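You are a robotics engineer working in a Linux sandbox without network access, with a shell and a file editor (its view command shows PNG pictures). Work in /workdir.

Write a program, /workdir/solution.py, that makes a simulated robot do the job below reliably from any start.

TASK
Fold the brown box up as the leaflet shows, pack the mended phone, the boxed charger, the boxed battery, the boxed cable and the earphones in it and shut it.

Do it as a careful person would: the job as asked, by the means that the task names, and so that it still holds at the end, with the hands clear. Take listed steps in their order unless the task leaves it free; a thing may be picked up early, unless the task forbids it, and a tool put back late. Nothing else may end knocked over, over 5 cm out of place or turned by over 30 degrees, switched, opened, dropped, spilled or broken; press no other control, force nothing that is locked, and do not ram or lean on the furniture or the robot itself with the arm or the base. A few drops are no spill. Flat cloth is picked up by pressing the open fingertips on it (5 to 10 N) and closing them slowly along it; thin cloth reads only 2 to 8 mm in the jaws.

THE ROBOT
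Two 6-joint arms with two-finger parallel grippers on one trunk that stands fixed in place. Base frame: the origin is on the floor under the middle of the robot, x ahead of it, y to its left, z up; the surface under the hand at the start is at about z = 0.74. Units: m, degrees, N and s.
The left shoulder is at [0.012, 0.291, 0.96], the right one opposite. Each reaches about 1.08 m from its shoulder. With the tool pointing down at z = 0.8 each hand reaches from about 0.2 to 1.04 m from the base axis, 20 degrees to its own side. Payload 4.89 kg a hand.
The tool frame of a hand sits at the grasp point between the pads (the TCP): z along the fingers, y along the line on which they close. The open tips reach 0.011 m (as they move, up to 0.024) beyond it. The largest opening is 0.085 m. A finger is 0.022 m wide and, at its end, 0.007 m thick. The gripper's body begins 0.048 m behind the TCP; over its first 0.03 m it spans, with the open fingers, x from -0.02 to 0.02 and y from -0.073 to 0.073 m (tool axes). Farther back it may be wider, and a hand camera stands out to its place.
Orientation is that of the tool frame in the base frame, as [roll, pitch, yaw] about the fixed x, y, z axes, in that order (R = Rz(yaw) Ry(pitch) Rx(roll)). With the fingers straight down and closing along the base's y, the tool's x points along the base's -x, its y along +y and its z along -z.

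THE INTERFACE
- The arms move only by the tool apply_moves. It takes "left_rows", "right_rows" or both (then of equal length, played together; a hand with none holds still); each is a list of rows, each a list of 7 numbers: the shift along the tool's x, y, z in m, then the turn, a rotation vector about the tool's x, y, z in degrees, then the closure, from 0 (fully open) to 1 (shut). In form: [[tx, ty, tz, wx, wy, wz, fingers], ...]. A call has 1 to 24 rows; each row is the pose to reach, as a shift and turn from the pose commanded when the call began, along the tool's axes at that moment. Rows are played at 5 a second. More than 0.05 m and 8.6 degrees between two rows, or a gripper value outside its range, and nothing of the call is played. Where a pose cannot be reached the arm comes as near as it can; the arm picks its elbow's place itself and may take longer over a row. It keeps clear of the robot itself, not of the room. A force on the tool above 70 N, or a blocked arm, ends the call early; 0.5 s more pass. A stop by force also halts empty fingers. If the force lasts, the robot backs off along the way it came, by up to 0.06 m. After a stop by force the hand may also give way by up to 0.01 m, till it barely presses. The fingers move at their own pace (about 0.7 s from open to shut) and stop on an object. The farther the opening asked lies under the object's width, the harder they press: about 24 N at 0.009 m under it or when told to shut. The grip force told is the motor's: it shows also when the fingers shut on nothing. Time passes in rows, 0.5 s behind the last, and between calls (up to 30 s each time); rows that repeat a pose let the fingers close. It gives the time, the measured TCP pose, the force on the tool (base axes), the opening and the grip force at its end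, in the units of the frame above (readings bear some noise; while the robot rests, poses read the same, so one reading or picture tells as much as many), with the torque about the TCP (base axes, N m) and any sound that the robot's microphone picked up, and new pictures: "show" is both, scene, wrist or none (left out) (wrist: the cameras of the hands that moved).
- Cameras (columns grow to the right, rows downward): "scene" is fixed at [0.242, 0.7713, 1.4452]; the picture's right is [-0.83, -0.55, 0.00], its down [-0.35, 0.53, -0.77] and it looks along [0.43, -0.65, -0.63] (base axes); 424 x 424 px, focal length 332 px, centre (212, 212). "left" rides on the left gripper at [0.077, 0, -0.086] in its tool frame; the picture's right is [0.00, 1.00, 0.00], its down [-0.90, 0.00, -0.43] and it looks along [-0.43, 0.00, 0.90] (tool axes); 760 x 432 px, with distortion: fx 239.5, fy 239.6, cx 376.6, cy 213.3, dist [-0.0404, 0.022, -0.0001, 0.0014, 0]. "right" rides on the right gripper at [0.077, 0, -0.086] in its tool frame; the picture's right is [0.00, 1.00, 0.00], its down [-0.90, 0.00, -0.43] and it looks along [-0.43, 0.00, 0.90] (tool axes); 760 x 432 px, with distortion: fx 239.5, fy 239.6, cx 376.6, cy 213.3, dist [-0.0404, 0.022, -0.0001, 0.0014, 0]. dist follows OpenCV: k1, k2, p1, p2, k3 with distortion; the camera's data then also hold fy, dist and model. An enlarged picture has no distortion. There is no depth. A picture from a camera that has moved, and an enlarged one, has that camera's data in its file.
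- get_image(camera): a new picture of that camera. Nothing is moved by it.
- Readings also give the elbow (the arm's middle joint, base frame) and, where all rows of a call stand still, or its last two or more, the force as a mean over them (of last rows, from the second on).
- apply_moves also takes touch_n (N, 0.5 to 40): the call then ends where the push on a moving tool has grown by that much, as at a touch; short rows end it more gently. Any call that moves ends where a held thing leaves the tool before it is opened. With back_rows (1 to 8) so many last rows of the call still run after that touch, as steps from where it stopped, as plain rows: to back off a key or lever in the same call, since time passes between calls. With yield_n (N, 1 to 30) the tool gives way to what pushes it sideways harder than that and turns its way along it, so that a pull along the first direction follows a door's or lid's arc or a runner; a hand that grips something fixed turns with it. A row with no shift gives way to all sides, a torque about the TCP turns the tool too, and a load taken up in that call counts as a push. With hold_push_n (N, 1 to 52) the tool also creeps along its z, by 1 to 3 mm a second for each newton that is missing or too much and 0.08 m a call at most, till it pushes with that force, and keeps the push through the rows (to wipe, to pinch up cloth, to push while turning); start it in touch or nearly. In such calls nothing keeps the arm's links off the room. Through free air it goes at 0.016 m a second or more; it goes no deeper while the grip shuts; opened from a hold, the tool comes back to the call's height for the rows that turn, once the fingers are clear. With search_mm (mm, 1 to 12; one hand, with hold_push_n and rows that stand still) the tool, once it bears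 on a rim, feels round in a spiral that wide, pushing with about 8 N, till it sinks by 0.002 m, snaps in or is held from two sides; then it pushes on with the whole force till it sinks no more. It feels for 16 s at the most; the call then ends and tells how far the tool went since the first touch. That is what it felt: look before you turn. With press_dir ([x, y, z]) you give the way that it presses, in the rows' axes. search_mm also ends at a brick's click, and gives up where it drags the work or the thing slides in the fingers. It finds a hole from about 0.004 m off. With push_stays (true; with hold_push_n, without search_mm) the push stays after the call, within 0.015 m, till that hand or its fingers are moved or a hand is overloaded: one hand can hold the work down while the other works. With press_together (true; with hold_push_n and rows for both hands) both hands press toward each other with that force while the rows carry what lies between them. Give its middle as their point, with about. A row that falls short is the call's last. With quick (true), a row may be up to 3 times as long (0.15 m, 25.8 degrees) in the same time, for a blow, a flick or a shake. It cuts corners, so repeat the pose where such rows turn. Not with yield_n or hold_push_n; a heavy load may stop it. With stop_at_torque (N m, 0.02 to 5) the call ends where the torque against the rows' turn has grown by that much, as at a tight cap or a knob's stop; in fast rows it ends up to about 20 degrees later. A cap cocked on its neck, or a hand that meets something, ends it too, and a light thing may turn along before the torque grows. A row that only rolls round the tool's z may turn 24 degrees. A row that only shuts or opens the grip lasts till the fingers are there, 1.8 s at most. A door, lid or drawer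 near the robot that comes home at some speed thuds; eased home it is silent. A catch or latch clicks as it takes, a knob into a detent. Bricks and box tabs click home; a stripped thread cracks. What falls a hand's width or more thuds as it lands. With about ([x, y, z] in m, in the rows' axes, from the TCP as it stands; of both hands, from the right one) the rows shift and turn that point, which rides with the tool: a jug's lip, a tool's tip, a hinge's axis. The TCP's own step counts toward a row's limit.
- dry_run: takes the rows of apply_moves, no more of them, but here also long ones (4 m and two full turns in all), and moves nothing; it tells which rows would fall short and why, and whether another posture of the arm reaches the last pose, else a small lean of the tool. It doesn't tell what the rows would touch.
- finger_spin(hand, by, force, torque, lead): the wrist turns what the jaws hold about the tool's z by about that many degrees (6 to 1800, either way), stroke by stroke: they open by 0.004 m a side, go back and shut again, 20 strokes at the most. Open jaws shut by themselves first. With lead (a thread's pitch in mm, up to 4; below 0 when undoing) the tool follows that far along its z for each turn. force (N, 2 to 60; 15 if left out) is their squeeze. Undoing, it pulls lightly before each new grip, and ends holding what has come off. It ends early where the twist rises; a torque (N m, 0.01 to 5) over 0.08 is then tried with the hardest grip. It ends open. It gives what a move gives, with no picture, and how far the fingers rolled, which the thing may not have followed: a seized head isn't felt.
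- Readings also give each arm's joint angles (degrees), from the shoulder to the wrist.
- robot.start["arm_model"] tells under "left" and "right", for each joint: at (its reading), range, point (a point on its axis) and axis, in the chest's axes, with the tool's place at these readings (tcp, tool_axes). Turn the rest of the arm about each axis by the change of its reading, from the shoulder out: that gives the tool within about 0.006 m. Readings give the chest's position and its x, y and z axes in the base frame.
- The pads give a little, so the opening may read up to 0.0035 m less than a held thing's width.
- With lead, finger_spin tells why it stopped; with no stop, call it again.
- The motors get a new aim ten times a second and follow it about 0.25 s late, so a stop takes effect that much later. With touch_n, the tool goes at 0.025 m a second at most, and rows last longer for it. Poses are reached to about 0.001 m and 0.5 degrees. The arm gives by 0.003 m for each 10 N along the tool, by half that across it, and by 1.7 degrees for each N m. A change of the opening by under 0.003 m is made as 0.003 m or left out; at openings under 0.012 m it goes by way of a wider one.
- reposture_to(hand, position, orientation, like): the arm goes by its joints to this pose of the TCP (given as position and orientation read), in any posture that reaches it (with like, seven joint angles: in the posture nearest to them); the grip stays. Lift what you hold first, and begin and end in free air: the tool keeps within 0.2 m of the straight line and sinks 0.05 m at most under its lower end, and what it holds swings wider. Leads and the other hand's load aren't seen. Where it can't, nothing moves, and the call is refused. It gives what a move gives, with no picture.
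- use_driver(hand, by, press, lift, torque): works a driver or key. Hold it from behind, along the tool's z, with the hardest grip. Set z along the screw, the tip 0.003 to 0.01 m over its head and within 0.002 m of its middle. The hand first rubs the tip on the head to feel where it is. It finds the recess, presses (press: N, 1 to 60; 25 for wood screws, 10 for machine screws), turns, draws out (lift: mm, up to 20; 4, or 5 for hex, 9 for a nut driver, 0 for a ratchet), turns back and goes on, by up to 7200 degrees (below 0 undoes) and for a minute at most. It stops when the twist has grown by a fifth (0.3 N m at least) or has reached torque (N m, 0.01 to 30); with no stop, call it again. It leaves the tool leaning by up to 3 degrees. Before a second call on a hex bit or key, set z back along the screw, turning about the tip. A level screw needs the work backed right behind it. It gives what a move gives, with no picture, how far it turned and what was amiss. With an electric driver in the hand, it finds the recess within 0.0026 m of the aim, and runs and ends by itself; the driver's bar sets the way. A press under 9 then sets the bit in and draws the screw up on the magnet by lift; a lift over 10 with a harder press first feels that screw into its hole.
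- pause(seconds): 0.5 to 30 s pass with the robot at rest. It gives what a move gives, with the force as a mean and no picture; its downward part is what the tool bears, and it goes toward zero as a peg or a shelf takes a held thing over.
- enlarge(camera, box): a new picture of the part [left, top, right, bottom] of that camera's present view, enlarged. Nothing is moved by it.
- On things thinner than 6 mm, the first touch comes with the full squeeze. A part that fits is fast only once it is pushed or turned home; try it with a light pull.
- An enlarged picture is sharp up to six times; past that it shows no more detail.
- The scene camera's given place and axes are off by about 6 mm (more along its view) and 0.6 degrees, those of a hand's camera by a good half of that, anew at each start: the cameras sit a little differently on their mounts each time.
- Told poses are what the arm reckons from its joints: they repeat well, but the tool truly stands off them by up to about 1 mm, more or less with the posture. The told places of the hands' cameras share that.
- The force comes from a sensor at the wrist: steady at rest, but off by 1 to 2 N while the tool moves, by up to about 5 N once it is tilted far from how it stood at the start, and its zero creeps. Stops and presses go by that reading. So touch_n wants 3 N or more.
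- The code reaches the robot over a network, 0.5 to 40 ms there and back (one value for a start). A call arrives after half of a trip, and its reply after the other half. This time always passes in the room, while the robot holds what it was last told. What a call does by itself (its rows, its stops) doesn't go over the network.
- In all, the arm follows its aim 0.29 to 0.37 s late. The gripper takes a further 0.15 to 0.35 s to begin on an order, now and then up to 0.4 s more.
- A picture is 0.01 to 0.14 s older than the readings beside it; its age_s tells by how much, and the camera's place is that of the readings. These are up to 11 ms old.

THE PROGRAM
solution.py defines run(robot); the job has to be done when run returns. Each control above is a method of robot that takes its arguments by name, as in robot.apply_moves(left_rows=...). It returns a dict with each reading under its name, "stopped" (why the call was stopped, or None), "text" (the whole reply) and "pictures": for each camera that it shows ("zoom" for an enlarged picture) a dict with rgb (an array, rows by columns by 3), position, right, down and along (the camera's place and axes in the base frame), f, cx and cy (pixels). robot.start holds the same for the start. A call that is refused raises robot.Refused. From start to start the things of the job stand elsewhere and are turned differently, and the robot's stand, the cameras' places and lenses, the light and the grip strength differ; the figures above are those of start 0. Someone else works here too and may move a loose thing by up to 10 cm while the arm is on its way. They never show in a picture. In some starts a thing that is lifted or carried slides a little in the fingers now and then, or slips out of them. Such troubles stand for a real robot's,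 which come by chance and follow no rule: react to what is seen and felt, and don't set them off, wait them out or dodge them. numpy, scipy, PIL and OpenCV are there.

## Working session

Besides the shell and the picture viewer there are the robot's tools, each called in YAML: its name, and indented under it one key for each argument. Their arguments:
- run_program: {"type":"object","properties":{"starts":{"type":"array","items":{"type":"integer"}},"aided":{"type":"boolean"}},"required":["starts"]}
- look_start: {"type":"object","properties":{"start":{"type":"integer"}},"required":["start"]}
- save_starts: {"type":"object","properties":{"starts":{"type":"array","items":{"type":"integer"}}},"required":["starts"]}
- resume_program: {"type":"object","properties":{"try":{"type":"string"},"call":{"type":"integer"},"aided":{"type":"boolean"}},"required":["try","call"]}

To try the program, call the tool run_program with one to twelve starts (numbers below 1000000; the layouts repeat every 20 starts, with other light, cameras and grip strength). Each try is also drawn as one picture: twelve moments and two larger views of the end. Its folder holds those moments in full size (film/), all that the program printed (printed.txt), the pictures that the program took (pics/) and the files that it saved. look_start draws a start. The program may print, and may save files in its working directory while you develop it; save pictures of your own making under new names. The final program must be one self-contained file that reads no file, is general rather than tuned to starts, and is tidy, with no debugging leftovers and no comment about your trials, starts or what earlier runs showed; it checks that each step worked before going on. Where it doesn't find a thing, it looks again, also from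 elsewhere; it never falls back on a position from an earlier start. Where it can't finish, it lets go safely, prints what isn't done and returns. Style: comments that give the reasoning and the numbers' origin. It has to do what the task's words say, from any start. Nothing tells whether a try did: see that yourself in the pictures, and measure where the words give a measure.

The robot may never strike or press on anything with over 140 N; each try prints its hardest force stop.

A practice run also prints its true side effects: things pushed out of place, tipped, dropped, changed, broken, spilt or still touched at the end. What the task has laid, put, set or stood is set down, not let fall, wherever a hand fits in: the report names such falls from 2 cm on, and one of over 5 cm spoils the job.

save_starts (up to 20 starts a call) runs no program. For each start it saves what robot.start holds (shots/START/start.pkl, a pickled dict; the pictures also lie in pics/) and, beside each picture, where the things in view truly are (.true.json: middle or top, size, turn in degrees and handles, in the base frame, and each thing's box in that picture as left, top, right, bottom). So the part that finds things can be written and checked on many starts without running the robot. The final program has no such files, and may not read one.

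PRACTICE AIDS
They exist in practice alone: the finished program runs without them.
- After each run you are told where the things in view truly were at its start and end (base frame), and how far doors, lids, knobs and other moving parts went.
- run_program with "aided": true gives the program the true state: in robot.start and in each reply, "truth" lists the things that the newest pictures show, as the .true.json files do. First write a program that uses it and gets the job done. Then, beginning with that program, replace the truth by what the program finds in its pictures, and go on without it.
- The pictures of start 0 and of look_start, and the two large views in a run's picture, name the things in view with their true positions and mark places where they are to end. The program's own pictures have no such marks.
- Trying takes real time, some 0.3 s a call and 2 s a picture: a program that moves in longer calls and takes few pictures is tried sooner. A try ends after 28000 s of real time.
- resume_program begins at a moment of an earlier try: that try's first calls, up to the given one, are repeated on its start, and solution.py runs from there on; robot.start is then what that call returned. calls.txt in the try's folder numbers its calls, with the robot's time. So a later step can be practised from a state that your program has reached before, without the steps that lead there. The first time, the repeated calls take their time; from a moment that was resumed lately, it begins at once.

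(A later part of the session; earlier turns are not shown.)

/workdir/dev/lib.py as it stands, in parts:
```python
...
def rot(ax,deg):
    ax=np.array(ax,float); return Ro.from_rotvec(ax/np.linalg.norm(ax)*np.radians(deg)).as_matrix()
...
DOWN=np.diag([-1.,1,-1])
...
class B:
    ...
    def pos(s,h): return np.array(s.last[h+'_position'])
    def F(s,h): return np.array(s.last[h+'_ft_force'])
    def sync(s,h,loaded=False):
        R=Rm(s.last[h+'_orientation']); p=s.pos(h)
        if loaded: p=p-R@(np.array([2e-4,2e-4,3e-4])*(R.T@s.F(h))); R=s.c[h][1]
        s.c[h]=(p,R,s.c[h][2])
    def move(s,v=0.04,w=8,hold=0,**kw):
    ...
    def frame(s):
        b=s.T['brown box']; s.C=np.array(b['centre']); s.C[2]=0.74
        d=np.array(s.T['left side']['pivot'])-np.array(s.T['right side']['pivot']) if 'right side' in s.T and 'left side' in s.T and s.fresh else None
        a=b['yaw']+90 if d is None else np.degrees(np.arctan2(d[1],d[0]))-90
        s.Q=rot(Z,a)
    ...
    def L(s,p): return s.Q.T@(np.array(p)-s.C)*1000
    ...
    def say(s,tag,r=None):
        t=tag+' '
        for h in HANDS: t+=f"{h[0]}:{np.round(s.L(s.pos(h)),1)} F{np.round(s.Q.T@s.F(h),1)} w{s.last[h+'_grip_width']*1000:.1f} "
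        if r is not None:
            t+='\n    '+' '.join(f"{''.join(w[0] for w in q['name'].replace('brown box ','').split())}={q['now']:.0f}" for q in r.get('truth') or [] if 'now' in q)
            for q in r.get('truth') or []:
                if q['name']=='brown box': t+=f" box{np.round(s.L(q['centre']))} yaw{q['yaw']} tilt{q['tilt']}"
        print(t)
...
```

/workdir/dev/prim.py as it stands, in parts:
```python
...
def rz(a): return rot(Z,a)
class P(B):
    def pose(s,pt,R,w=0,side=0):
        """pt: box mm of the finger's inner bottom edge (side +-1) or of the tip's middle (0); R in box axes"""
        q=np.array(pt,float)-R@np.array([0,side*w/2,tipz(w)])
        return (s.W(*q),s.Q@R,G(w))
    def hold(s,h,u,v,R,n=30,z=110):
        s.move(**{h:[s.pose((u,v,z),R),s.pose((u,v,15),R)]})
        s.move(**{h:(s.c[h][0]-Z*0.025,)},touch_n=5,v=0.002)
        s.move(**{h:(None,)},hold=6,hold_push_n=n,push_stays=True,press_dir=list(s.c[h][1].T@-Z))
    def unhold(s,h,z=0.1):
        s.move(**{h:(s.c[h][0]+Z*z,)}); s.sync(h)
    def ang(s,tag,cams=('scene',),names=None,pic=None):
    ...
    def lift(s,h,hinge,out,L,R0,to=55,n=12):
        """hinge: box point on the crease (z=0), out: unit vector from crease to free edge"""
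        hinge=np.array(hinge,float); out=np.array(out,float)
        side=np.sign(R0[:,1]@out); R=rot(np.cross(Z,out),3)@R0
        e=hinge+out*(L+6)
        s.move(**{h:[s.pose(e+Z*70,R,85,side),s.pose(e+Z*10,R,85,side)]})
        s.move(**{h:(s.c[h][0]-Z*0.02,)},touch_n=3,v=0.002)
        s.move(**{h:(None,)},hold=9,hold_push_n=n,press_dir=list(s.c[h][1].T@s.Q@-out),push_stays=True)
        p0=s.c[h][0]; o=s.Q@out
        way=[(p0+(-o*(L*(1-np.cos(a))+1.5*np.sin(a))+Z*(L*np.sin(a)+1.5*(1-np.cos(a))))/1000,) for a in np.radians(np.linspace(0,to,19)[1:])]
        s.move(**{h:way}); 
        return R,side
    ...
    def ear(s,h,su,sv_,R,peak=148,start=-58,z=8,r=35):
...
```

resume_program:
  try: "runs/018_start12"
  call: 62
  aided: true

```text
start 12: the program ran to its end; ended at 213 s after 65 calls; force stops 0; side effects: parcel is still touched; picture: runs/019_start12/film.png
truly, at the start (base frame, m): brown box middle [0.599, -0.018, 0.741], turned -88.0 degrees; mended phone middle [0.53, -0.305, 0.754], turned -103.0 degrees; brown box inside top [0.601, -0.018, 0.743], turned -88.0 degrees; boxed charger middle [0.623, -0.305, 0.758], turned -110.0 degrees; boxed battery middle [0.595, -0.406, 0.754], turned -101.0 degrees; boxed cable middle [0.71, -0.329, 0.755], turned -104.0 degrees; earphones middle [0.682, -0.43, 0.755], turned -112.0 degrees; brown box left side middle [0.593, 0.116, 0.741], turned to 0.0 degrees (shut 90.0, open 0.0); brown box left front ear middle [0.487, 0.112, 0.741], turned to 0.0 degrees (shut 90.0, open 0.0); brown box front wall middle [0.495, -0.022, 0.741], turned to -0.0 degrees (shut 90.0, open 0.0); brown box wall top middle [0.469, -0.023, 0.741], turned to -0.0 degrees (shut 90.0, open 0.0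); brown box left back ear middle [0.697, 0.121, 0.741], turned to 0.0 degrees (shut 90.0, open 0.0); brown box inner wall middle [0.444, -0.024, 0.741], turned to -0.0 degrees (shut 90.0, open 0.0); brown box back wall middle [0.703, -0.013, 0.741], turned to -0.0 degrees (shut 90.0, open 0.0); small black mat middle [0.613, -0.359, 0.743], turned -106.0 degrees; brown box right side middle [0.605, -0.152, 0.741], turned to 0.0 degrees (shut 90.0, open 0.0)
truly, at the end (base frame, m): brown box middle [0.604, -0.017, 0.741], turned -87.0 degrees; mended phone middle [0.53, -0.305, 0.754], turned -103.0 degrees; brown box inside top [0.606, -0.017, 0.743], turned -87.0 degrees; boxed charger middle [0.623, -0.305, 0.758], turned -110.0 degrees; boxed battery middle [0.595, -0.406, 0.754], turned -101.0 degrees; boxed cable middle [0.71, -0.329, 0.755], turned -104.0 degrees; earphones middle [0.682, -0.43, 0.755], turned -112.0 degrees; brown box inner wall middle [0.45, -0.025, 0.751], turned to 0.3 degrees (shut 90.0, open 0.0); brown box wall top middle [0.475, -0.024, 0.748], turned to 0.0 degrees (shut 90.0, open 0.0); brown box left back ear middle [0.68, 0.075, 0.766], turned to 85.4 degrees (shut 90.0, open 0.0); brown box left side middle [0.599, 0.096, 0.764], turned to 86.2 degrees (shut 90.0, open 0.0); brown box front wall middle [0.5, -0.022, 0.744], turned to 7.1 degrees (shut 90.0, open 0.0); brown box back wall middle [0.709, -0.012, 0.741], turned to 0.0 degrees (shut 90.0, open 0.0); brown box left front ear middle [0.518, 0.063, 0.766], turned to 82.9 degrees (shut 90.0, open 0.0); brown box right front ear middle [0.528, -0.106, 0.766], turned to 85.5 degrees (shut 90.0, open 0.0); brown box right back ear middle [0.688, -0.1, 0.766], turned to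 88.3 degrees (shut 90.0, open 0.0)
truly, parts that move: brown box left side turns from 90 (shut) to 0 (open) degrees: 0 at the start, 0 to 159.9 on the way, 86.2 at the end; brown box left front ear turns from 90 (shut) to 0 (open) degrees: 0 at the start, -75.8 to 142.5 on the way, 82.9 at the end; brown box front wall turns from 90 (shut) to 0 (open) degrees: -0 at the start, -0 to 26.3 on the way, 7.1 at the end; brown box wall top turns from 90 (shut) to 0 (open) degrees: -0 at the start, -0.5 to 9.2 on the way, 0 at the end; brown box left back ear turns from 90 (shut) to 0 (open) degrees: 0 at the start, -75.8 to 146.4 on the way, 85.4 at the end; brown box inner wall turns from 90 (shut) to 0 (open) degrees: -0 at the start, -0.2 to 8 on the way, 0.3 at the end; brown box back wall turns from 90 (shut) to 0 (open) degrees: -0 at the start, -0 to -0 on the way, 0 at the end; brown box right side turns from 90 (shut) to 0 (open) degrees: 0 at the start, 0 to 158.8 on the way, 86.3 at the end
start l:[29.  53.  28.9] F[-2.3  1.2 28.4] w0.0 r:[-147.1   -1.2   59.9] F[0. 0. 0.] w85.1 
touch l:[29.1 53.  28.9] F[-2.2  1.  28.8] w0.0 r:[-143.3    0.4   10.7] F[-0.2 -0.5  0.7] w85.1 
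push l:[29.2 53.  28.9] F[-1.6  1.  28.4] w0.0 r:[-134.2    0.7   11. ] F[-7.9 -0.7  1.1] w85.6 
2 [-134.1    0.4   13.1] [-4.9 -0.3 -0.1] wt=0.1 iw=-0.1 fw=2.2
4 [-133.8    0.5   16.3] [-7.4 -1.1 -0.7] wt=0.1 iw=-0.1 fw=4.1
7 [-133.4    0.4   21.2] [-7.1 -0.9 -0.7] wt=1.4 iw=1.0 fw=6.0
10 [-132.7    0.6   25.9] [-6.3 -1.  -1. ] wt=2.8 iw=2.2 fw=7.6
14 [-131.1    0.4   32.2] [-5.2 -0.4 -1. ] wt=4.4 iw=3.7 fw=10.0
18 [-129.     0.2   39.6] [-4.5 -0.6 -1.2] wt=6.2 iw=5.3 fw=12.9
22 [-126.6    0.4   45.7] [-5.1 -1.  -0.7] iw=6.7 wt=7.9 fw=15.4
26 [-123.3    0.4   51.9] [-4.4 -0.7 -1.2] iw=7.8 wt=9.0 fw=18.6
30 [-120.3    0.3   57.5] [-4.7  0.  -1. ] iw=8.0 wt=9.2 fw=22.3
rel iw=0.0 wt=-0.3 fw=4.1
touch l:[29.9 53.  28.8] F[-0.8 -1.1 30.2] w0.0 r:[-144.2   -0.    11.3] F[-0.2 -0.6  0.6] w85.1 
push l:[30.3 53.3 28.7] F[ 0.7 -0.6 29.9] w0.0 r:[-132.4    0.2   11.1] F[-11.7  -1.8   2.6] w85.6 
2 [-132.     0.2   13. ] [-10.6  -0.8   0. ] wt=-0.3 iw=-0.2 fw=5.4
4 [-131.9    0.2   17.1] [-10.6  -1.2   0.2] wt=-0.3 iw=-0.2 fw=7.6
7 [-130.9    0.1   21.7] [-8.8 -0.7  0.1] wt=1.0 iw=0.6 fw=9.6
10 [-129.8    0.3   27.2] [-8.8 -1.3  0.1] wt=2.7 iw=2.1 fw=11.4
14 [-128.    -0.1   33.3] [-7.5 -0.7  0.1] wt=4.2 iw=3.6 fw=13.6
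18 [-125.6    0.    40.6] [-6.4 -1.4 -0.1] wt=6.0 iw=5.2 fw=16.7
22 [-122.6   -0.    46.5] [-5.8 -0.9 -0.3] iw=6.3 wt=7.4 fw=19.4
26 [-119.4    0.    51.9] [-5.5 -0.2 -1. ] iw=7.4 wt=8.6 fw=22.2
30 [-116.    -0.1   58. ] [-3.4 -0.  -1.3] iw=7.4 wt=8.6 fw=26.3
rel iw=0.3 wt=0.0 fw=7.1
```

```bash
cd /workdir; cat > dev/e2.py <<'E'
def run(robot):
    b=P(robot); b.C=np.array([0.604,-0.017,0.74]); b.Q=rz(2.7)
    b.say('start')
    h='right'; out=-X; hinge=out*81.5; L=96
    R0=rz(90)@DOWN
    side=np.sign(R0[:,1]@out); R=rot(np.cross(Z,out),3)@R0
    def A(t,pic=None): b.ang(f'{t} {np.round(b.L(b.pos(h)),1)} {np.round(b.Q.T@b.F(h),1)} w{b.last[h+"_grip_width"]*1000:.1f}',['scene',h],['fw','wt','iw','ls','rs','lfe','rfe'],pic)
    def pt(d,z): return b.pose(hinge+out*d+Z*z,R,85,side)
    b.move(right=[pt(104,60),pt(104,2)])
    way=[pt(93*np.cos(a),max(2,min(96*np.sin(a)-9,62))) for a in np.radians(np.arange(7,76,4))]
    b.move(right=way,v=0.008); A('arc')
    for d in (0,-10,-20):
        b.move(right=pt(d,62),v=0.005,hold=1); A(f'd{d}')
    robot.pause(seconds=4)
    b.move(right=[pt(70,62)],v=0.012); A('rel','a')
    w=30
    def q(u,z,w=30,R=R0): return b.pose((u,0,z),R,w,-side)   # inner finger's pad edge
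    b.move(right=[q(-140,62)],hold=3); A('ready')
    for u,z in((-110,62),(-90,62),(-70,62),(-56,60),(-54,50),(-54,40),(-54,30),(-54,20)):
        b.move(right=q(u,z),v=0.005,hold=1); A(f'{u},{z}')
    for w in (22,16,12,8):
        b.move(right=q(-84+w+(1 if w<10 else 0),20,w),v=0.002,hold=4); A(f'w{w}'); print([l for l in b.last['text'].split('\n') if 'sound' in l or 'click' in l])
    b.move(right=q(-60,20,40),hold=4); A('open')
    b.move(right=q(-60,100,40)); A('up','b')
E
cat dev/lib.py dev/prim.py dev/e2.py > solution.py; tail -1 runs/019_start12/calls.txt
```

```text
127 213.2 s enlarge
```

resume_program:
  try: "runs/019_start12"
  call: 127
  aided: true

```text
start 12: the program ran to its end; ended at 255 s after 63 calls; force stops 0; side effects: parcel is still touched; picture: runs/020_start12/film.png
truly, at the start (base frame, m): brown box middle [0.599, -0.018, 0.741], turned -88.0 degrees; mended phone middle [0.53, -0.305, 0.754], turned -103.0 degrees; brown box inside top [0.601, -0.018, 0.743], turned -88.0 degrees; boxed charger middle [0.623, -0.305, 0.758], turned -110.0 degrees; boxed battery middle [0.595, -0.406, 0.754], turned -101.0 degrees; boxed cable middle [0.71, -0.329, 0.755], turned -104.0 degrees; earphones middle [0.682, -0.43, 0.755], turned -112.0 degrees; brown box left side middle [0.593, 0.116, 0.741], turned to 0.0 degrees (shut 90.0, open 0.0); brown box left front ear middle [0.487, 0.112, 0.741], turned to 0.0 degrees (shut 90.0, open 0.0); brown box front wall middle [0.495, -0.022, 0.741], turned to -0.0 degrees (shut 90.0, open 0.0); brown box wall top middle [0.469, -0.023, 0.741], turned to -0.0 degrees (shut 90.0, open 0.0); brown box left back ear middle [0.697, 0.121, 0.741], turned to 0.0 degrees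 (shut 90.0, open 0.0); brown box inner wall middle [0.444, -0.024, 0.741], turned to -0.0 degrees (shut 90.0, open 0.0); brown box back wall middle [0.703, -0.013, 0.741], turned to -0.0 degrees (shut 90.0, open 0.0); small black mat middle [0.613, -0.359, 0.743], turned -106.0 degrees; brown box right side middle [0.605, -0.152, 0.741], turned to 0.0 degrees (shut 90.0, open 0.0)
truly, at the end (base frame, m): brown box middle [0.605, -0.017, 0.741], turned -87.0 degrees; mended phone middle [0.53, -0.305, 0.754], turned -103.0 degrees; brown box inside top [0.607, -0.017, 0.743], turned -87.0 degrees; boxed charger middle [0.623, -0.305, 0.758], turned -110.0 degrees; boxed battery middle [0.595, -0.406, 0.754], turned -101.0 degrees; boxed cable middle [0.71, -0.329, 0.755], turned -104.0 degrees; earphones middle [0.682, -0.43, 0.755], turned -112.0 degrees; brown box left back ear middle [0.68, 0.079, 0.769], turned to 85.4 degrees (shut 90.0, open 0.0); brown box inner wall middle [0.487, -0.024, 0.805], turned to 1.4 degrees (shut 90.0, open 0.0); brown box left side middle [0.599, 0.099, 0.764], turned to 76.7 degrees (shut 90.0, open 0.0); brown box wall top middle [0.498, -0.023, 0.783], turned to 3.3 degrees (shut 90.0, open 0.0); brown box back wall middle [0.709, -0.011, 0.741], turned to 0.0 degrees (shut 90.0, open 0.0); brown box front wall middle [0.512, -0.022, 0.761], turned to 58.2 degrees (shut 90.0, open 0.0); brown box left front ear middle [0.52, 0.067, 0.77], turned to 86.2 degrees (shut 90.0, open 0.0); brown box right front ear middle [0.531, -0.111, 0.77], turned to 87.2 degrees (shut 90.0, open 0.0); brown box right back ear middle [0.689, -0.105, 0.769], turned to 88.2 degrees (shut 90.0, open 0.0)
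truly, parts that move: brown box left side turns from 90 (shut) to 0 (open) degrees: 0 at the start, 0 to 86.2 on the way, 76.7 at the end; brown box left front ear turns from 90 (shut) to 0 (open) degrees: 0 at the start, 0 to 146.2 on the way, 86.2 at the end; brown box front wall turns from 90 (shut) to 0 (open) degrees: -0 at the start, -0 to 104.4 on the way, 58.2 at the end; brown box wall top turns from 90 (shut) to 0 (open) degrees: -0 at the start, -0.5 to 13.9 on the way, 3.3 at the end; brown box left back ear turns from 90 (shut) to 0 (open) degrees: 0 at the start, 0 to 85.4 on the way, 85.4 at the end; brown box inner wall turns from 90 (shut) to 0 (open) degrees: -0 at the start, -0.9 to 8.3 on the way, 1.4 at the end; brown box back wall turns from 90 (shut) to 0 (open) degrees: -0 at the start, -0 to -0 on the way, 0 at the end; brown box right side turns from 90 (shut) to 0 (open) degrees: 0 at the start, 0 to 86.3 on the way, 76 at the end
start l:[28.8 53.4 28.8] F[ 2.6  1.8 29.8] w0.0 r:[-149.8   -0.5   62.8] F[ 0.2 -0.1 -0.6] w85.1 
arc [-63.7   0.4  73.5] [-2.9 -0.4  0.7] w85.1 iw=8.3 wt=9.3 fw=66.3 ls=85.8 lfe=86.4 rfe=86.6 rs=86.3
d0 [-39.6   0.4  73.6] [-3.5 -0.8 -0.2] w85.1 iw=3.4 wt=4.7 fw=89.7 ls=85.8 lfe=89.6 rfe=89.6 rs=86.3
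d-10 [-33.5   0.4  72.7] [-11.9  -0.8   0.7] w85.6 iw=7.5 wt=13.9 ls=85.2 fw=91.9 lfe=115.1 rfe=119.9 rs=85.6
d-20 [-21.9   0.1  72.4] [-8.2 -0.5 -0.6] w85.6 iw=5.7 wt=11.7 ls=71.7 fw=102.7 lfe=146.2 rfe=149.9 rs=72.5
rel [-109.7   -0.    73.5] [ 0.3 -0.6 -0.5] w85.1 iw=1.5 wt=3.4 fw=58.2 ls=76.5 lfe=86.2 rfe=87.2
ready [-155.1    0.3   84. ] [ 0.9 -0.3 -0.4] w29.7 iw=0.3 wt=2.0 ls=76.5 fw=44.0 lfe=86.2 rfe=87.2
-110,62 [-125.1    0.3   84.2] [-0.8 -0.5 -0.2] w29.7 iw=0.3 wt=2.0 ls=76.5 fw=51.6 lfe=86.2 rfe=87.2
-90,62 [-105.2    0.3   84. ] [-0.8 -0.5 -0.6] w29.7 iw=0.4 wt=2.5 fw=65.2 ls=76.5 lfe=86.2 rfe=87.2
-70,62 [-85.    0.4  83.8] [-1.1 -0.  -0.9] w29.7 iw=1.0 wt=3.4 fw=77.1 ls=76.5 lfe=86.2 rfe=87.2
-56,60 [-71.7   0.6  82.2] [-1.9 -0.7  0.9] w29.9 iw=1.6 wt=4.1 fw=85.3 ls=76.5 lfe=88.2 rfe=88.2 rs=75.9
-54,50 [-69.9   0.3  72.3] [-1.9 -0.2  1.4] w29.9 iw=1.5 wt=4.0 fw=87.5 ls=76.6 lfe=88.9 rfe=88.8 rs=75.9
-54,40 [-69.2   0.5  62.1] [-2.  -0.6  1.3] w29.9 iw=1.4 wt=3.4 fw=88.2 ls=76.6 lfe=89.1 rfe=89.1 rs=75.9
-54,30 [-69.7   0.4  52.3] [-1.1 -0.2  1. ] w29.7 wt=3.4 iw=1.4 fw=88.0 ls=76.6 lfe=89.0 rfe=89.0 rs=76.0
-54,20 [-68.4   0.3  47.1] [-2.7 -1.7 12.5] w29.9 wt=3.6 fw=88.9 iw=1.6 ls=76.6 lfe=89.3 rfe=89.3 rs=76.0
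w22 [-72.9   0.6  47. ] [-2.2 -2.2 11.4] w23.2 wt=2.6 fw=88.1 iw=0.5 ls=76.7 lfe=89.1 rfe=89.0 rs=76.0
[]
w16 [-75.8   0.5  47.1] [-2.9 -1.6 11.2] w17.7 wt=1.6 fw=88.1 iw=-0.2 ls=76.7 lfe=89.1 rfe=89.0 rs=76.0
[]
w12 [-78.1   0.5  46.8] [-3.7 -1.5 12. ] w13.1 wt=0.9 fw=87.8 iw=-0.5 ls=76.7 lfe=89.0 rfe=89.0 rs=76.0
[]
w8 [-79.6   0.3  46.9] [-4.  -1.2  9.7] w9.9 wt=0.6 fw=87.8 iw=-0.9 ls=76.7 lfe=89.0 rfe=88.9 rs=76.0
[]
open [-79.2   0.4  46.7] [-1.4 -1.  12.8] w40.0 wt=6.6 fw=82.5 iw=4.2 ls=76.7 lfe=87.4 rfe=87.3 rs=76.0
up [-80.    0.1 121. ] [-0.4 -0.2 -0.6] w40.0 iw=1.4 ls=76.7 wt=3.3 fw=58.2 lfe=86.2 rfe=87.2
```

```bash
cd /workdir; python3 - <<'E'
s=open('dev/prim.py').read()
s=s.replace("""        s.move(**{h:(None,)},hold=9,hold_push_n=n,press_dir=list(s.c[h][1].T@s.Q@-out),push_stays=True)
""","""        f0=s.F(h)
        for k in range(3):
            s.move(**{h:(None,)},hold=11 if k==0 else 5,hold_push_n=n,press_dir=list(s.c[h][1].T@s.Q@-out),push_stays=True)
            if (s.F(h)-f0)@s.Q@out>0.75*n: break
""")
s+='''    def square(s,h,sv_,R):
        s.move(**{h:[s.pose((0,sv_*140,70),R),s.pose((0,sv_*140,25),R)]})
        s.move(**{h:s.pose((0,sv_*119,25),R)},v=0.002,touch_n=3); s.say('square')
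        s.move(**{h:[s.pose((0,sv_*140,25),R),s.pose((0,sv_*140,70),R)]})
'''
open('dev/prim.py','w').write(s)
E
cat > dev/e1.py <<'E'
def run(robot):
    b=P(robot); b.frame()
    RL=rot(X,-25)@rz(-90)@DOWN; RR=rot(X,25)@rz(90)@DOWN
    b.hold('left',0,70,RL)
    b.side('right',-1)
    b.unhold('left'); b.move(left=b.pose((0,200,150),DOWN,85))
    b.hold('right',0,-40,RR,z=80)
    b.side('left',1)
    b.ear('left',-1,1,rz(-90)@DOWN)
    b.ear('left',1,1,rz(-90)@DOWN); b.square('left',1,rz(-90)@DOWN); b.ang('ears',['left'])
    b.unhold('right'); b.move(right=b.pose((0,-200,150),rz(90)@DOWN))
    b.hold('left',30,55,RL,z=90)
    b.ear('right',1,-1,rz(90)@DOWN)
    b.ear('right',-1,-1,rz(90)@DOWN); b.square('right',-1,rz(90)@DOWN); b.ang('ears',['right','scene'],pic='a')
    h='right'; out=-X; hinge=out*81.5; b.C=np.array(b.T['brown box']['centre'][:2]+[0.74])
    R,side=b.lift(h,hinge,out,96,rz(90)@DOWN,to=36,n=9); b.ang('lift',['scene'],['fw','wt','iw'])
    def pt(d,z): return b.pose(hinge+out*d+Z*z,R,85,side)
    b.move(right=pt(105,52),v=0.01); b.sync(h); b.ang('rel',['scene'],['fw','wt','iw'])
    b.move(right=[pt(104,2)])
    way=[pt(93*np.cos(a),max(2,min(96*np.sin(a)-9,82))) for a in np.radians(np.arange(7,86,4))]
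    b.move(right=way,v=0.008); b.ang('up',['scene']); print(b.T['brown box'])
E
cat dev/lib.py dev/prim.py dev/e1.py > solution.py
```

```text
(no output)
```

run_program:
  starts: [12]
  aided: true

```text
start 12: the program ran to its end; ended at 188 s after 70 calls; force stops 0; side effects: parcel is still touched; parcel inner is still touched; picture: runs/021_start12/film.png
truly, at the start (base frame, m): brown box middle [0.599, -0.018, 0.741], turned -88.0 degrees; mended phone middle [0.53, -0.305, 0.754], turned -103.0 degrees; brown box inside top [0.601, -0.018, 0.743], turned -88.0 degrees; boxed charger middle [0.623, -0.305, 0.758], turned -110.0 degrees; boxed battery middle [0.595, -0.406, 0.754], turned -101.0 degrees; boxed cable middle [0.71, -0.329, 0.755], turned -104.0 degrees; earphones middle [0.682, -0.43, 0.755], turned -112.0 degrees; brown box left side middle [0.593, 0.116, 0.741], turned to 0.0 degrees (shut 90.0, open 0.0); brown box left front ear middle [0.487, 0.112, 0.741], turned to 0.0 degrees (shut 90.0, open 0.0); brown box front wall middle [0.495, -0.022, 0.741], turned to -0.0 degrees (shut 90.0, open 0.0); brown box wall top middle [0.469, -0.023, 0.741], turned to -0.0 degrees (shut 90.0, open 0.0); brown box left back ear middle [0.697, 0.121, 0.741], turned to 0.0 degrees (shut 90.0, open 0.0); brown box inner wall middle [0.444, -0.024, 0.741], turned to -0.0 degrees (shut 90.0, open 0.0); brown box back wall middle [0.703, -0.013, 0.741], turned to -0.0 degrees (shut 90.0, open 0.0); small black mat middle [0.613, -0.359, 0.743], turned -106.0 degrees; brown box right side middle [0.605, -0.152, 0.741], turned to 0.0 degrees (shut 90.0, open 0.0)
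truly, at the end (base frame, m): brown box middle [0.603, -0.018, 0.741], turned -87.0 degrees; brown box inside top [0.605, -0.017, 0.743], turned -87.0 degrees; boxed charger middle [0.623, -0.305, 0.758], turned -110.0 degrees; boxed battery middle [0.595, -0.406, 0.754], turned -101.0 degrees; boxed cable middle [0.71, -0.329, 0.755], turned -104.0 degrees; earphones middle [0.682, -0.43, 0.755], turned -112.0 degrees; brown box inner wall middle [0.51, -0.022, 0.814], turned to 6.8 degrees (shut 90.0, open 0.0); brown box left side middle [0.598, 0.095, 0.764], turned to 87.8 degrees (shut 90.0, open 0.0); brown box left back ear middle [0.679, 0.073, 0.765], turned to 85.4 degrees (shut 90.0, open 0.0); brown box wall top middle [0.511, -0.022, 0.789], turned to 7.9 degrees (shut 90.0, open 0.0); brown box front wall middle [0.516, -0.022, 0.764], turned to 76.1 degrees (shut 90.0, open 0.0); brown box back wall middle [0.707, -0.013, 0.741], turned to 0.0 degrees (shut 90.0, open 0.0); brown box left front ear middle [0.52, 0.062, 0.765], turned to 88.3 degrees (shut 90.0, open 0.0); brown box right front ear middle [0.528, -0.105, 0.765], turned to 88.5 degrees (shut 90.0, open 0.0); brown box right side middle [0.609, -0.129, 0.764], turned to 88.8 degrees (shut 90.0, open 0.0); brown box right back ear middle [0.687, -0.1, 0.764], turned to 87.3 degrees (shut 90.0, open 0.0)
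truly, parts that move: brown box left side turns from 90 (shut) to 0 (open) degrees: 0 at the start, 0 to 160 on the way, 87.8 at the end; brown box left front ear turns from 90 (shut) to 0 (open) degrees: 0 at the start, -76.1 to 143 on the way, 88.3 at the end; brown box front wall turns from 90 (shut) to 0 (open) degrees: -0 at the start, -0 to 76.1 on the way, 76.1 at the end; brown box wall top turns from 90 (shut) to 0 (open) degrees: -0 at the start, -0.4 to 11.4 on the way, 7.9 at the end; brown box left back ear turns from 90 (shut) to 0 (open) degrees: 0 at the start, -76.1 to 146.2 on the way, 85.4 at the end; brown box inner wall turns from 90 (shut) to 0 (open) degrees: -0 at the start, -0 to 10.1 on the way, 6.8 at the end; brown box back wall turns from 90 (shut) to 0 (open) degrees: -0 at the start, -0 to 0.1 on the way, 0 at the end; brown box right side turns from 90 (shut) to 0 (open) degrees: 0 at the start, 0 to 158.7 on the way, 88.8 at the end
peak lfe=142.7
peak lbe=146.1
square l:[ -0.6 124.4  48.1] F[0.7 1.9 0.4] w0.0 r:[  1.5 -50.7  27.9] F[-3.6 -2.1 29.2] w0.0 
ears box=([2.0, 1.0, 1.0], -87.0, 0) rs=93.6 ls=92.0 lfe=83.4 lbe=85.4 rbe=-40.0 rfe=-39.9
peak rbe=148.8
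peak rfe=144.8
square l:[31.8 64.4 28.7] F[-2.5  1.1 29. ] w0.0 r:[   0.2 -122.5   47.7] F[-0.7 -1.8 -0.6] w0.0 
ears box=([3.0, -0.0, 1.0], -87.0, 0) ls=92.0 lbe=85.4 rs=92.0 lfe=83.3 rfe=84.6 rbe=87.3
lift iw=10.1 wt=11.4 fw=26.9
rel iw=-0.0 wt=-0.4 fw=6.3
up box=([1.0, -0.0, 1.0], -87.0, 0) iw=6.8 ls=87.8 lbe=85.4 wt=7.9 fw=76.1 lfe=88.3 rfe=88.5 rs=88.8
{'name': 'brown box', 'centre': [0.603, -0.018, 0.741], 'size': [0.223, 0.163, 0.003], 'yaw': -87.0, 'tilt': 0, 'foot_top_z': [0.74, 0.743]}
```

```bash
cd /workdir; cat > dev/e2.py <<'E'
def run(robot):
    b=P(robot); b.C=np.array([0.603,-0.018,0.74]); b.Q=rz(2.7)
    h='right'; out=-X; hinge=out*81.5; L=96
    R0=rz(90)@DOWN
    side=np.sign(R0[:,1]@out); R=rot(np.cross(Z,out),3)@R0
    def A(t,pic=None): b.ang(f'{t} {np.round(b.L(b.pos(h)))} {np.round(b.Q.T@b.F(h),1)} w{b.last[h+"_grip_width"]*1000:.1f}',['scene',h],['fw','wt','iw','ls','rs','lfe','rfe'],pic)
    def pt(d,z): return b.pose(hinge+out*d+Z*z,R,85,side)
    for d,z in ((-8,85),(-16,85),(-22,82),(-28,76),(-32,68)):
        b.move(right=pt(d,z),v=0.004,hold=1); A(f'd{d}')
    for d,z in ((-36,58),(-36,48)):
        b.move(right=pt(d,z),v=0.004,hold=1); A(f'd{d}')
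    robot.pause(seconds=5)
    b.move(right=[pt(-30,95),pt(70,95)],v=0.012); A('rel','a')
E
cat dev/lib.py dev/prim.py dev/e2.py > solution.py
```

```text
(no output)
```

resume_program:
  try: "runs/021_start12"
  call: 70
  aided: true

```text
start 12: the program ran to its end; ended at 208 s after 26 calls; force stops 0; side effects: parcel is still touched; picture: runs/022_start12/film.png
truly, at the start (base frame, m): brown box middle [0.599, -0.018, 0.741], turned -88.0 degrees; mended phone middle [0.53, -0.305, 0.754], turned -103.0 degrees; brown box inside top [0.601, -0.018, 0.743], turned -88.0 degrees; boxed charger middle [0.623, -0.305, 0.758], turned -110.0 degrees; boxed battery middle [0.595, -0.406, 0.754], turned -101.0 degrees; boxed cable middle [0.71, -0.329, 0.755], turned -104.0 degrees; earphones middle [0.682, -0.43, 0.755], turned -112.0 degrees; brown box left side middle [0.593, 0.116, 0.741], turned to 0.0 degrees (shut 90.0, open 0.0); brown box left front ear middle [0.487, 0.112, 0.741], turned to 0.0 degrees (shut 90.0, open 0.0); brown box front wall middle [0.495, -0.022, 0.741], turned to -0.0 degrees (shut 90.0, open 0.0); brown box wall top middle [0.469, -0.023, 0.741], turned to -0.0 degrees (shut 90.0, open 0.0); brown box left back ear middle [0.697, 0.121, 0.741], turned to 0.0 degrees (shut 90.0, open 0.0); brown box inner wall middle [0.444, -0.024, 0.741], turned to -0.0 degrees (shut 90.0, open 0.0); brown box back wall middle [0.703, -0.013, 0.741], turned to -0.0 degrees (shut 90.0, open 0.0); small black mat middle [0.613, -0.359, 0.743], turned -106.0 degrees; brown box right side middle [0.605, -0.152, 0.741], turned to 0.0 degrees (shut 90.0, open 0.0)
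truly, at the end (base frame, m): brown box middle [0.604, -0.017, 0.741], turned -87.0 degrees; mended phone middle [0.53, -0.305, 0.754], turned -103.0 degrees; brown box inside top [0.605, -0.017, 0.743], turned -87.0 degrees; boxed charger middle [0.623, -0.305, 0.758], turned -110.0 degrees; boxed battery middle [0.595, -0.406, 0.754], turned -101.0 degrees; boxed cable middle [0.71, -0.329, 0.755], turned -104.0 degrees; earphones middle [0.682, -0.43, 0.755], turned -112.0 degrees; brown box inner wall middle [0.496, -0.023, 0.806], turned to 1.2 degrees (shut 90.0, open 0.0); brown box left side middle [0.598, 0.095, 0.764], turned to 88.5 degrees (shut 90.0, open 0.0); brown box left back ear middle [0.68, 0.073, 0.765], turned to 85.4 degrees (shut 90.0, open 0.0); brown box wall top middle [0.495, -0.023, 0.78], turned to 41.1 degrees (shut 90.0, open 0.0); brown box front wall middle [0.508, -0.022, 0.759], turned to 51.9 degrees (shut 90.0, open 0.0); brown box back wall middle [0.708, -0.012, 0.741], turned to 0.0 degrees (shut 90.0, open 0.0); brown box left front ear middle [0.52, 0.062, 0.765], turned to 86.1 degrees (shut 90.0, open 0.0); brown box right front ear middle [0.528, -0.105, 0.765], turned to 86.4 degrees (shut 90.0, open 0.0); brown box right back ear middle [0.687, -0.1, 0.764], turned to 87.3 degrees (shut 90.0, open 0.0)
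truly, parts that move: brown box left side turns from 90 (shut) to 0 (open) degrees: 0 at the start, 0 to 160 on the way, 88.5 at the end; brown box left front ear turns from 90 (shut) to 0 (open) degrees: 0 at the start, -76.1 to 143 on the way, 86.1 at the end; brown box front wall turns from 90 (shut) to 0 (open) degrees: -0 at the start, -0 to 90.6 on the way, 51.9 at the end; brown box wall top turns from 90 (shut) to 0 (open) degrees: -0 at the start, -0.4 to 74.1 on the way, 41.1 at the end; brown box left back ear turns from 90 (shut) to 0 (open) degrees: 0 at the start, -76.1 to 146.2 on the way, 85.4 at the end; brown box inner wall turns from 90 (shut) to 0 (open) degrees: -0 at the start, -0 to 12.6 on the way, 1.2 at the end; brown box back wall turns from 90 (shut) to 0 (open) degrees: -0 at the start, -0 to 0.1 on the way, 0 at the end; brown box right side turns from 90 (shut) to 0 (open) degrees: 0 at the start, 0 to 158.7 on the way, 88.8 at the end
d-8 [-32.  -0.  97.] [-3.8  0.2 -1.3] w85.1 iw=5.9 ls=87.8 wt=7.4 fw=90.6 lfe=90.1 rfe=90.0 rs=88.8
d-16 [-25.  -0.  97.] [-5.5 -0.2 -1.3] w85.1 iw=10.4 ls=87.8 wt=12.9 fw=90.6 lfe=90.1 rfe=90.1 rs=88.8
d-22 [-18.  -0.  94.] [-6.1 -0.3  0.5] w85.1 iw=12.4 ls=87.8 wt=19.9 fw=90.6 lfe=90.2 rfe=90.3 rs=88.8
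d-28 [-12.  -0.  90.] [-3.8 -0.   3.2] w85.1 iw=12.6 ls=87.8 wt=31.1 fw=90.6 lfe=90.2 rfe=90.3 rs=88.8
d-32 [-6. -0. 83.] [-1.9 -1.1  5.4] w85.6 iw=12.6 ls=87.8 wt=43.2 fw=90.6 lfe=90.2 rfe=90.3 rs=88.8
d-36 [-3. -0. 73.] [-1.6 -1.   4.8] w86.0 iw=12.6 ls=87.8 wt=58.7 fw=90.6 lfe=90.2 rs=88.8 rfe=90.3
d-36 [-2.  0. 63.] [-0.9 -0.9  4.5] w86.0 iw=12.1 ls=88.4 wt=72.1 fw=90.6 lfe=90.0 rs=88.8 rfe=90.2
rel [-109.   -1.  107.] [ 0.3 -0.2 -0.2] w85.1 iw=1.2 ls=88.5 wt=41.1 fw=51.9 lfe=86.1 rfe=86.4
```

```bash
cd /workdir; tail -1 runs/022_start12/calls.txt; cat > dev/e2.py <<'E'
def run(robot):
    b=P(robot); b.C=np.array([0.604,-0.017,0.74]); b.Q=rz(2.7)
    h='right'; out=-X; hinge=out*81.5; L=96
    R0=rz(90)@DOWN
    side=np.sign(R0[:,1]@out)
    def A(t,pic=None): b.ang(f'{t} {np.round(b.L(b.pos(h)))} {np.round(b.Q.T@b.F(h),1)} w{b.last[h+"_grip_width"]*1000:.1f}',['scene',h],['fw','wt','iw','ls','rs','lfe','rfe'],pic)
    def q(u,z,w=30,R=R0): return b.pose((u,0,z),R,w,-side)   # inner finger's pad edge
    b.move(right=[q(-135,100),q(-135,72)],hold=3)
    b.move(right=[q(-75,72),q(-58,66)],v=0.006); A('in')
    for u,z in((-54,55),(-54,46),(-54,38),(-54,30),(-54,22),(-54,15)):
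        b.move(right=q(u,z),v=0.004,hold=1); A(f'{u},{z}')
    for w in (22,16,12,8):
        b.move(right=q(-84+w+(1 if w<10 else 0),15,w),v=0.002,hold=4); A(f'w{w}'); print([l for l in b.last['text'].split('\n') if 'sound' in l or 'click' in l])
    b.move(right=q(-60,15,40),hold=4); A('open')
    b.move(right=q(-60,100,40)); A('up','b')
E
cat dev/lib.py dev/prim.py dev/e2.py > solution.py
```

```text
96 208.1 s get_image
```

resume_program:
  try: "runs/022_start12"
  call: 96
  aided: true

```text
start 12: the program ran to its end; ended at 234 s after 41 calls; force stops 0; side effects: parcel is still touched; picture: runs/023_start12/film.png
truly, at the start (base frame, m): brown box middle [0.599, -0.018, 0.741], turned -88.0 degrees; mended phone middle [0.53, -0.305, 0.754], turned -103.0 degrees; brown box inside top [0.601, -0.018, 0.743], turned -88.0 degrees; boxed charger middle [0.623, -0.305, 0.758], turned -110.0 degrees; boxed battery middle [0.595, -0.406, 0.754], turned -101.0 degrees; boxed cable middle [0.71, -0.329, 0.755], turned -104.0 degrees; earphones middle [0.682, -0.43, 0.755], turned -112.0 degrees; brown box left side middle [0.593, 0.116, 0.741], turned to 0.0 degrees (shut 90.0, open 0.0); brown box left front ear middle [0.487, 0.112, 0.741], turned to 0.0 degrees (shut 90.0, open 0.0); brown box front wall middle [0.495, -0.022, 0.741], turned to -0.0 degrees (shut 90.0, open 0.0); brown box wall top middle [0.469, -0.023, 0.741], turned to -0.0 degrees (shut 90.0, open 0.0); brown box left back ear middle [0.697, 0.121, 0.741], turned to 0.0 degrees (shut 90.0, open 0.0); brown box inner wall middle [0.444, -0.024, 0.741], turned to -0.0 degrees (shut 90.0, open 0.0); brown box back wall middle [0.703, -0.013, 0.741],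 turned to -0.0 degrees (shut 90.0, open 0.0); small black mat middle [0.613, -0.359, 0.743], turned -106.0 degrees; brown box right side middle [0.605, -0.152, 0.741], turned to 0.0 degrees (shut 90.0, open 0.0)
truly, at the end (base frame, m): brown box middle [0.604, -0.017, 0.741], turned -87.0 degrees; mended phone middle [0.53, -0.305, 0.754], turned -103.0 degrees; brown box inside top [0.606, -0.017, 0.743], turned -87.0 degrees; boxed charger middle [0.623, -0.305, 0.758], turned -110.0 degrees; boxed battery middle [0.595, -0.406, 0.754], turned -101.0 degrees; boxed cable middle [0.71, -0.329, 0.755], turned -104.0 degrees; earphones middle [0.682, -0.43, 0.755], turned -112.0 degrees; brown box left side middle [0.598, 0.094, 0.764], turned to 90.1 degrees (shut 90.0, open 0.0); brown box left back ear middle [0.68, 0.073, 0.764], turned to 85.3 degrees (shut 90.0, open 0.0); brown box wall top middle [0.525, -0.021, 0.787], turned to 78.4 degrees (shut 90.0, open 0.0); brown box inner wall middle [0.529, -0.021, 0.766], turned to 100.6 degrees (shut 90.0, open 0.0); brown box front wall middle [0.522, -0.021, 0.764], turned to 89.5 degrees (shut 90.0, open 0.0); brown box back wall middle [0.708, -0.012, 0.741], turned to 0.0 degrees (shut 90.0, open 0.0); brown box left front ear middle [0.521, 0.062, 0.764], turned to 89.6 degrees (shut 90.0, open 0.0); brown box right front ear middle [0.53, -0.104, 0.764], turned to 89.6 degrees (shut 90.0, open 0.0); brown box right back ear middle [0.687, -0.099, 0.764], turned to 87.3 degrees (shut 90.0, open 0.0)
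truly, parts that move: brown box left side turns from 90 (shut) to 0 (open) degrees: 0 at the start, 0 to 90.1 on the way, 90.1 at the end; brown box left front ear turns from 90 (shut) to 0 (open) degrees: 0 at the start, 0 to 90.2 on the way, 89.6 at the end; brown box front wall turns from 90 (shut) to 0 (open) degrees: -0 at the start, -0 to 90.6 on the way, 89.5 at the end; brown box wall top turns from 90 (shut) to 0 (open) degrees: -0 at the start, -0 to 98.6 on the way, 78.4 at the end; brown box left back ear turns from 90 (shut) to 0 (open) degrees: 0 at the start, 0 to 85.4 on the way, 85.3 at the end; brown box inner wall turns from 90 (shut) to 0 (open) degrees: -0 at the start, -0 to 108.7 on the way, 100.6 at the end; brown box back wall turns from 90 (shut) to 0 (open) degrees: -0 at the start, -0 to -0 on the way, 0 at the end; brown box right side turns from 90 (shut) to 0 (open) degrees: 0 at the start, 0 to 90.1 on the way, 90.1 at the end
in [-73.   0.  88.] [-2.1 -0.2  0.6] w29.7 iw=3.1 wt=54.1 ls=88.4 fw=90.5 lfe=90.0 rfe=90.0 rs=88.6
-54,55 [-69.   0.  79.] [-1.6 -1.2  3.5] w29.7 iw=6.1 wt=69.4 ls=88.4 fw=90.5 lfe=90.0 rfe=90.0 rs=88.6
-54,46 [-68.   0.  70.] [-0.7 -1.1  4.9] w29.7 wt=83.1 iw=8.3 fw=90.5 ls=88.9 lfe=90.0 rfe=90.0 rs=88.9
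-54,38 [-69.   0.  63.] [-2.6 -1.7  7.5] w30.4 wt=96.0 iw=9.9 fw=90.5 ls=89.9 lfe=90.0 rfe=90.0 rs=89.9
-54,30 [-69.   1.  58.] [-4.8 -2.4 13.6] w31.5 wt=98.5 iw=17.5 fw=90.6 ls=90.0 lfe=90.0 rfe=90.0 rs=90.0
-54,22 [-69.   0.  50.] [-6.8 -3.3 14.9] w32.0 wt=98.6 iw=36.8 fw=90.6 ls=90.1 lfe=90.0 rfe=90.0 rs=90.1
-54,15 [-69.   1.  40.] [-3.7  0.8  7.4] w29.9 wt=97.7 iw=45.3 fw=90.5 ls=90.1 lfe=90.0 rfe=90.0 rs=90.1
w22 [-73.   0.  38.] [-3.  -1.7  1.9] w22.1 wt=96.1 iw=61.5 fw=89.3 ls=90.1 lfe=89.6 rfe=89.6 rs=90.1
[]
w16 [-75.   0.  38.] [ 1.2 -0.3  1.4] w19.1 wt=87.0 iw=76.0 fw=88.5 ls=90.1 lfe=89.5 rfe=89.5 rs=90.1
[]
w12 [-77.   0.  39.] [ 3.2 -0.3  3.7] w15.6 wt=76.8 iw=92.1 fw=88.7 ls=90.1 lfe=89.5 rfe=89.5 rs=90.1
[]
w8 [-80.   0.  39.] [-0.9 -2.1  4.3] w9.2 wt=71.4 iw=108.7 fw=89.9 ls=90.1 lfe=89.6 rfe=89.6 rs=90.1
[]
open [-79.   0.  36.] [ 0.2 -0.4 -0.1] w40.5 wt=77.7 iw=101.2 fw=89.5 ls=90.1 lfe=89.6 rfe=89.6 rs=90.1
up [-80.   1. 121.] [-0.1  0.  -0.9] w40.5 ls=90.1 wt=78.4 iw=100.6 fw=89.5 lfe=89.6 rfe=89.6
```

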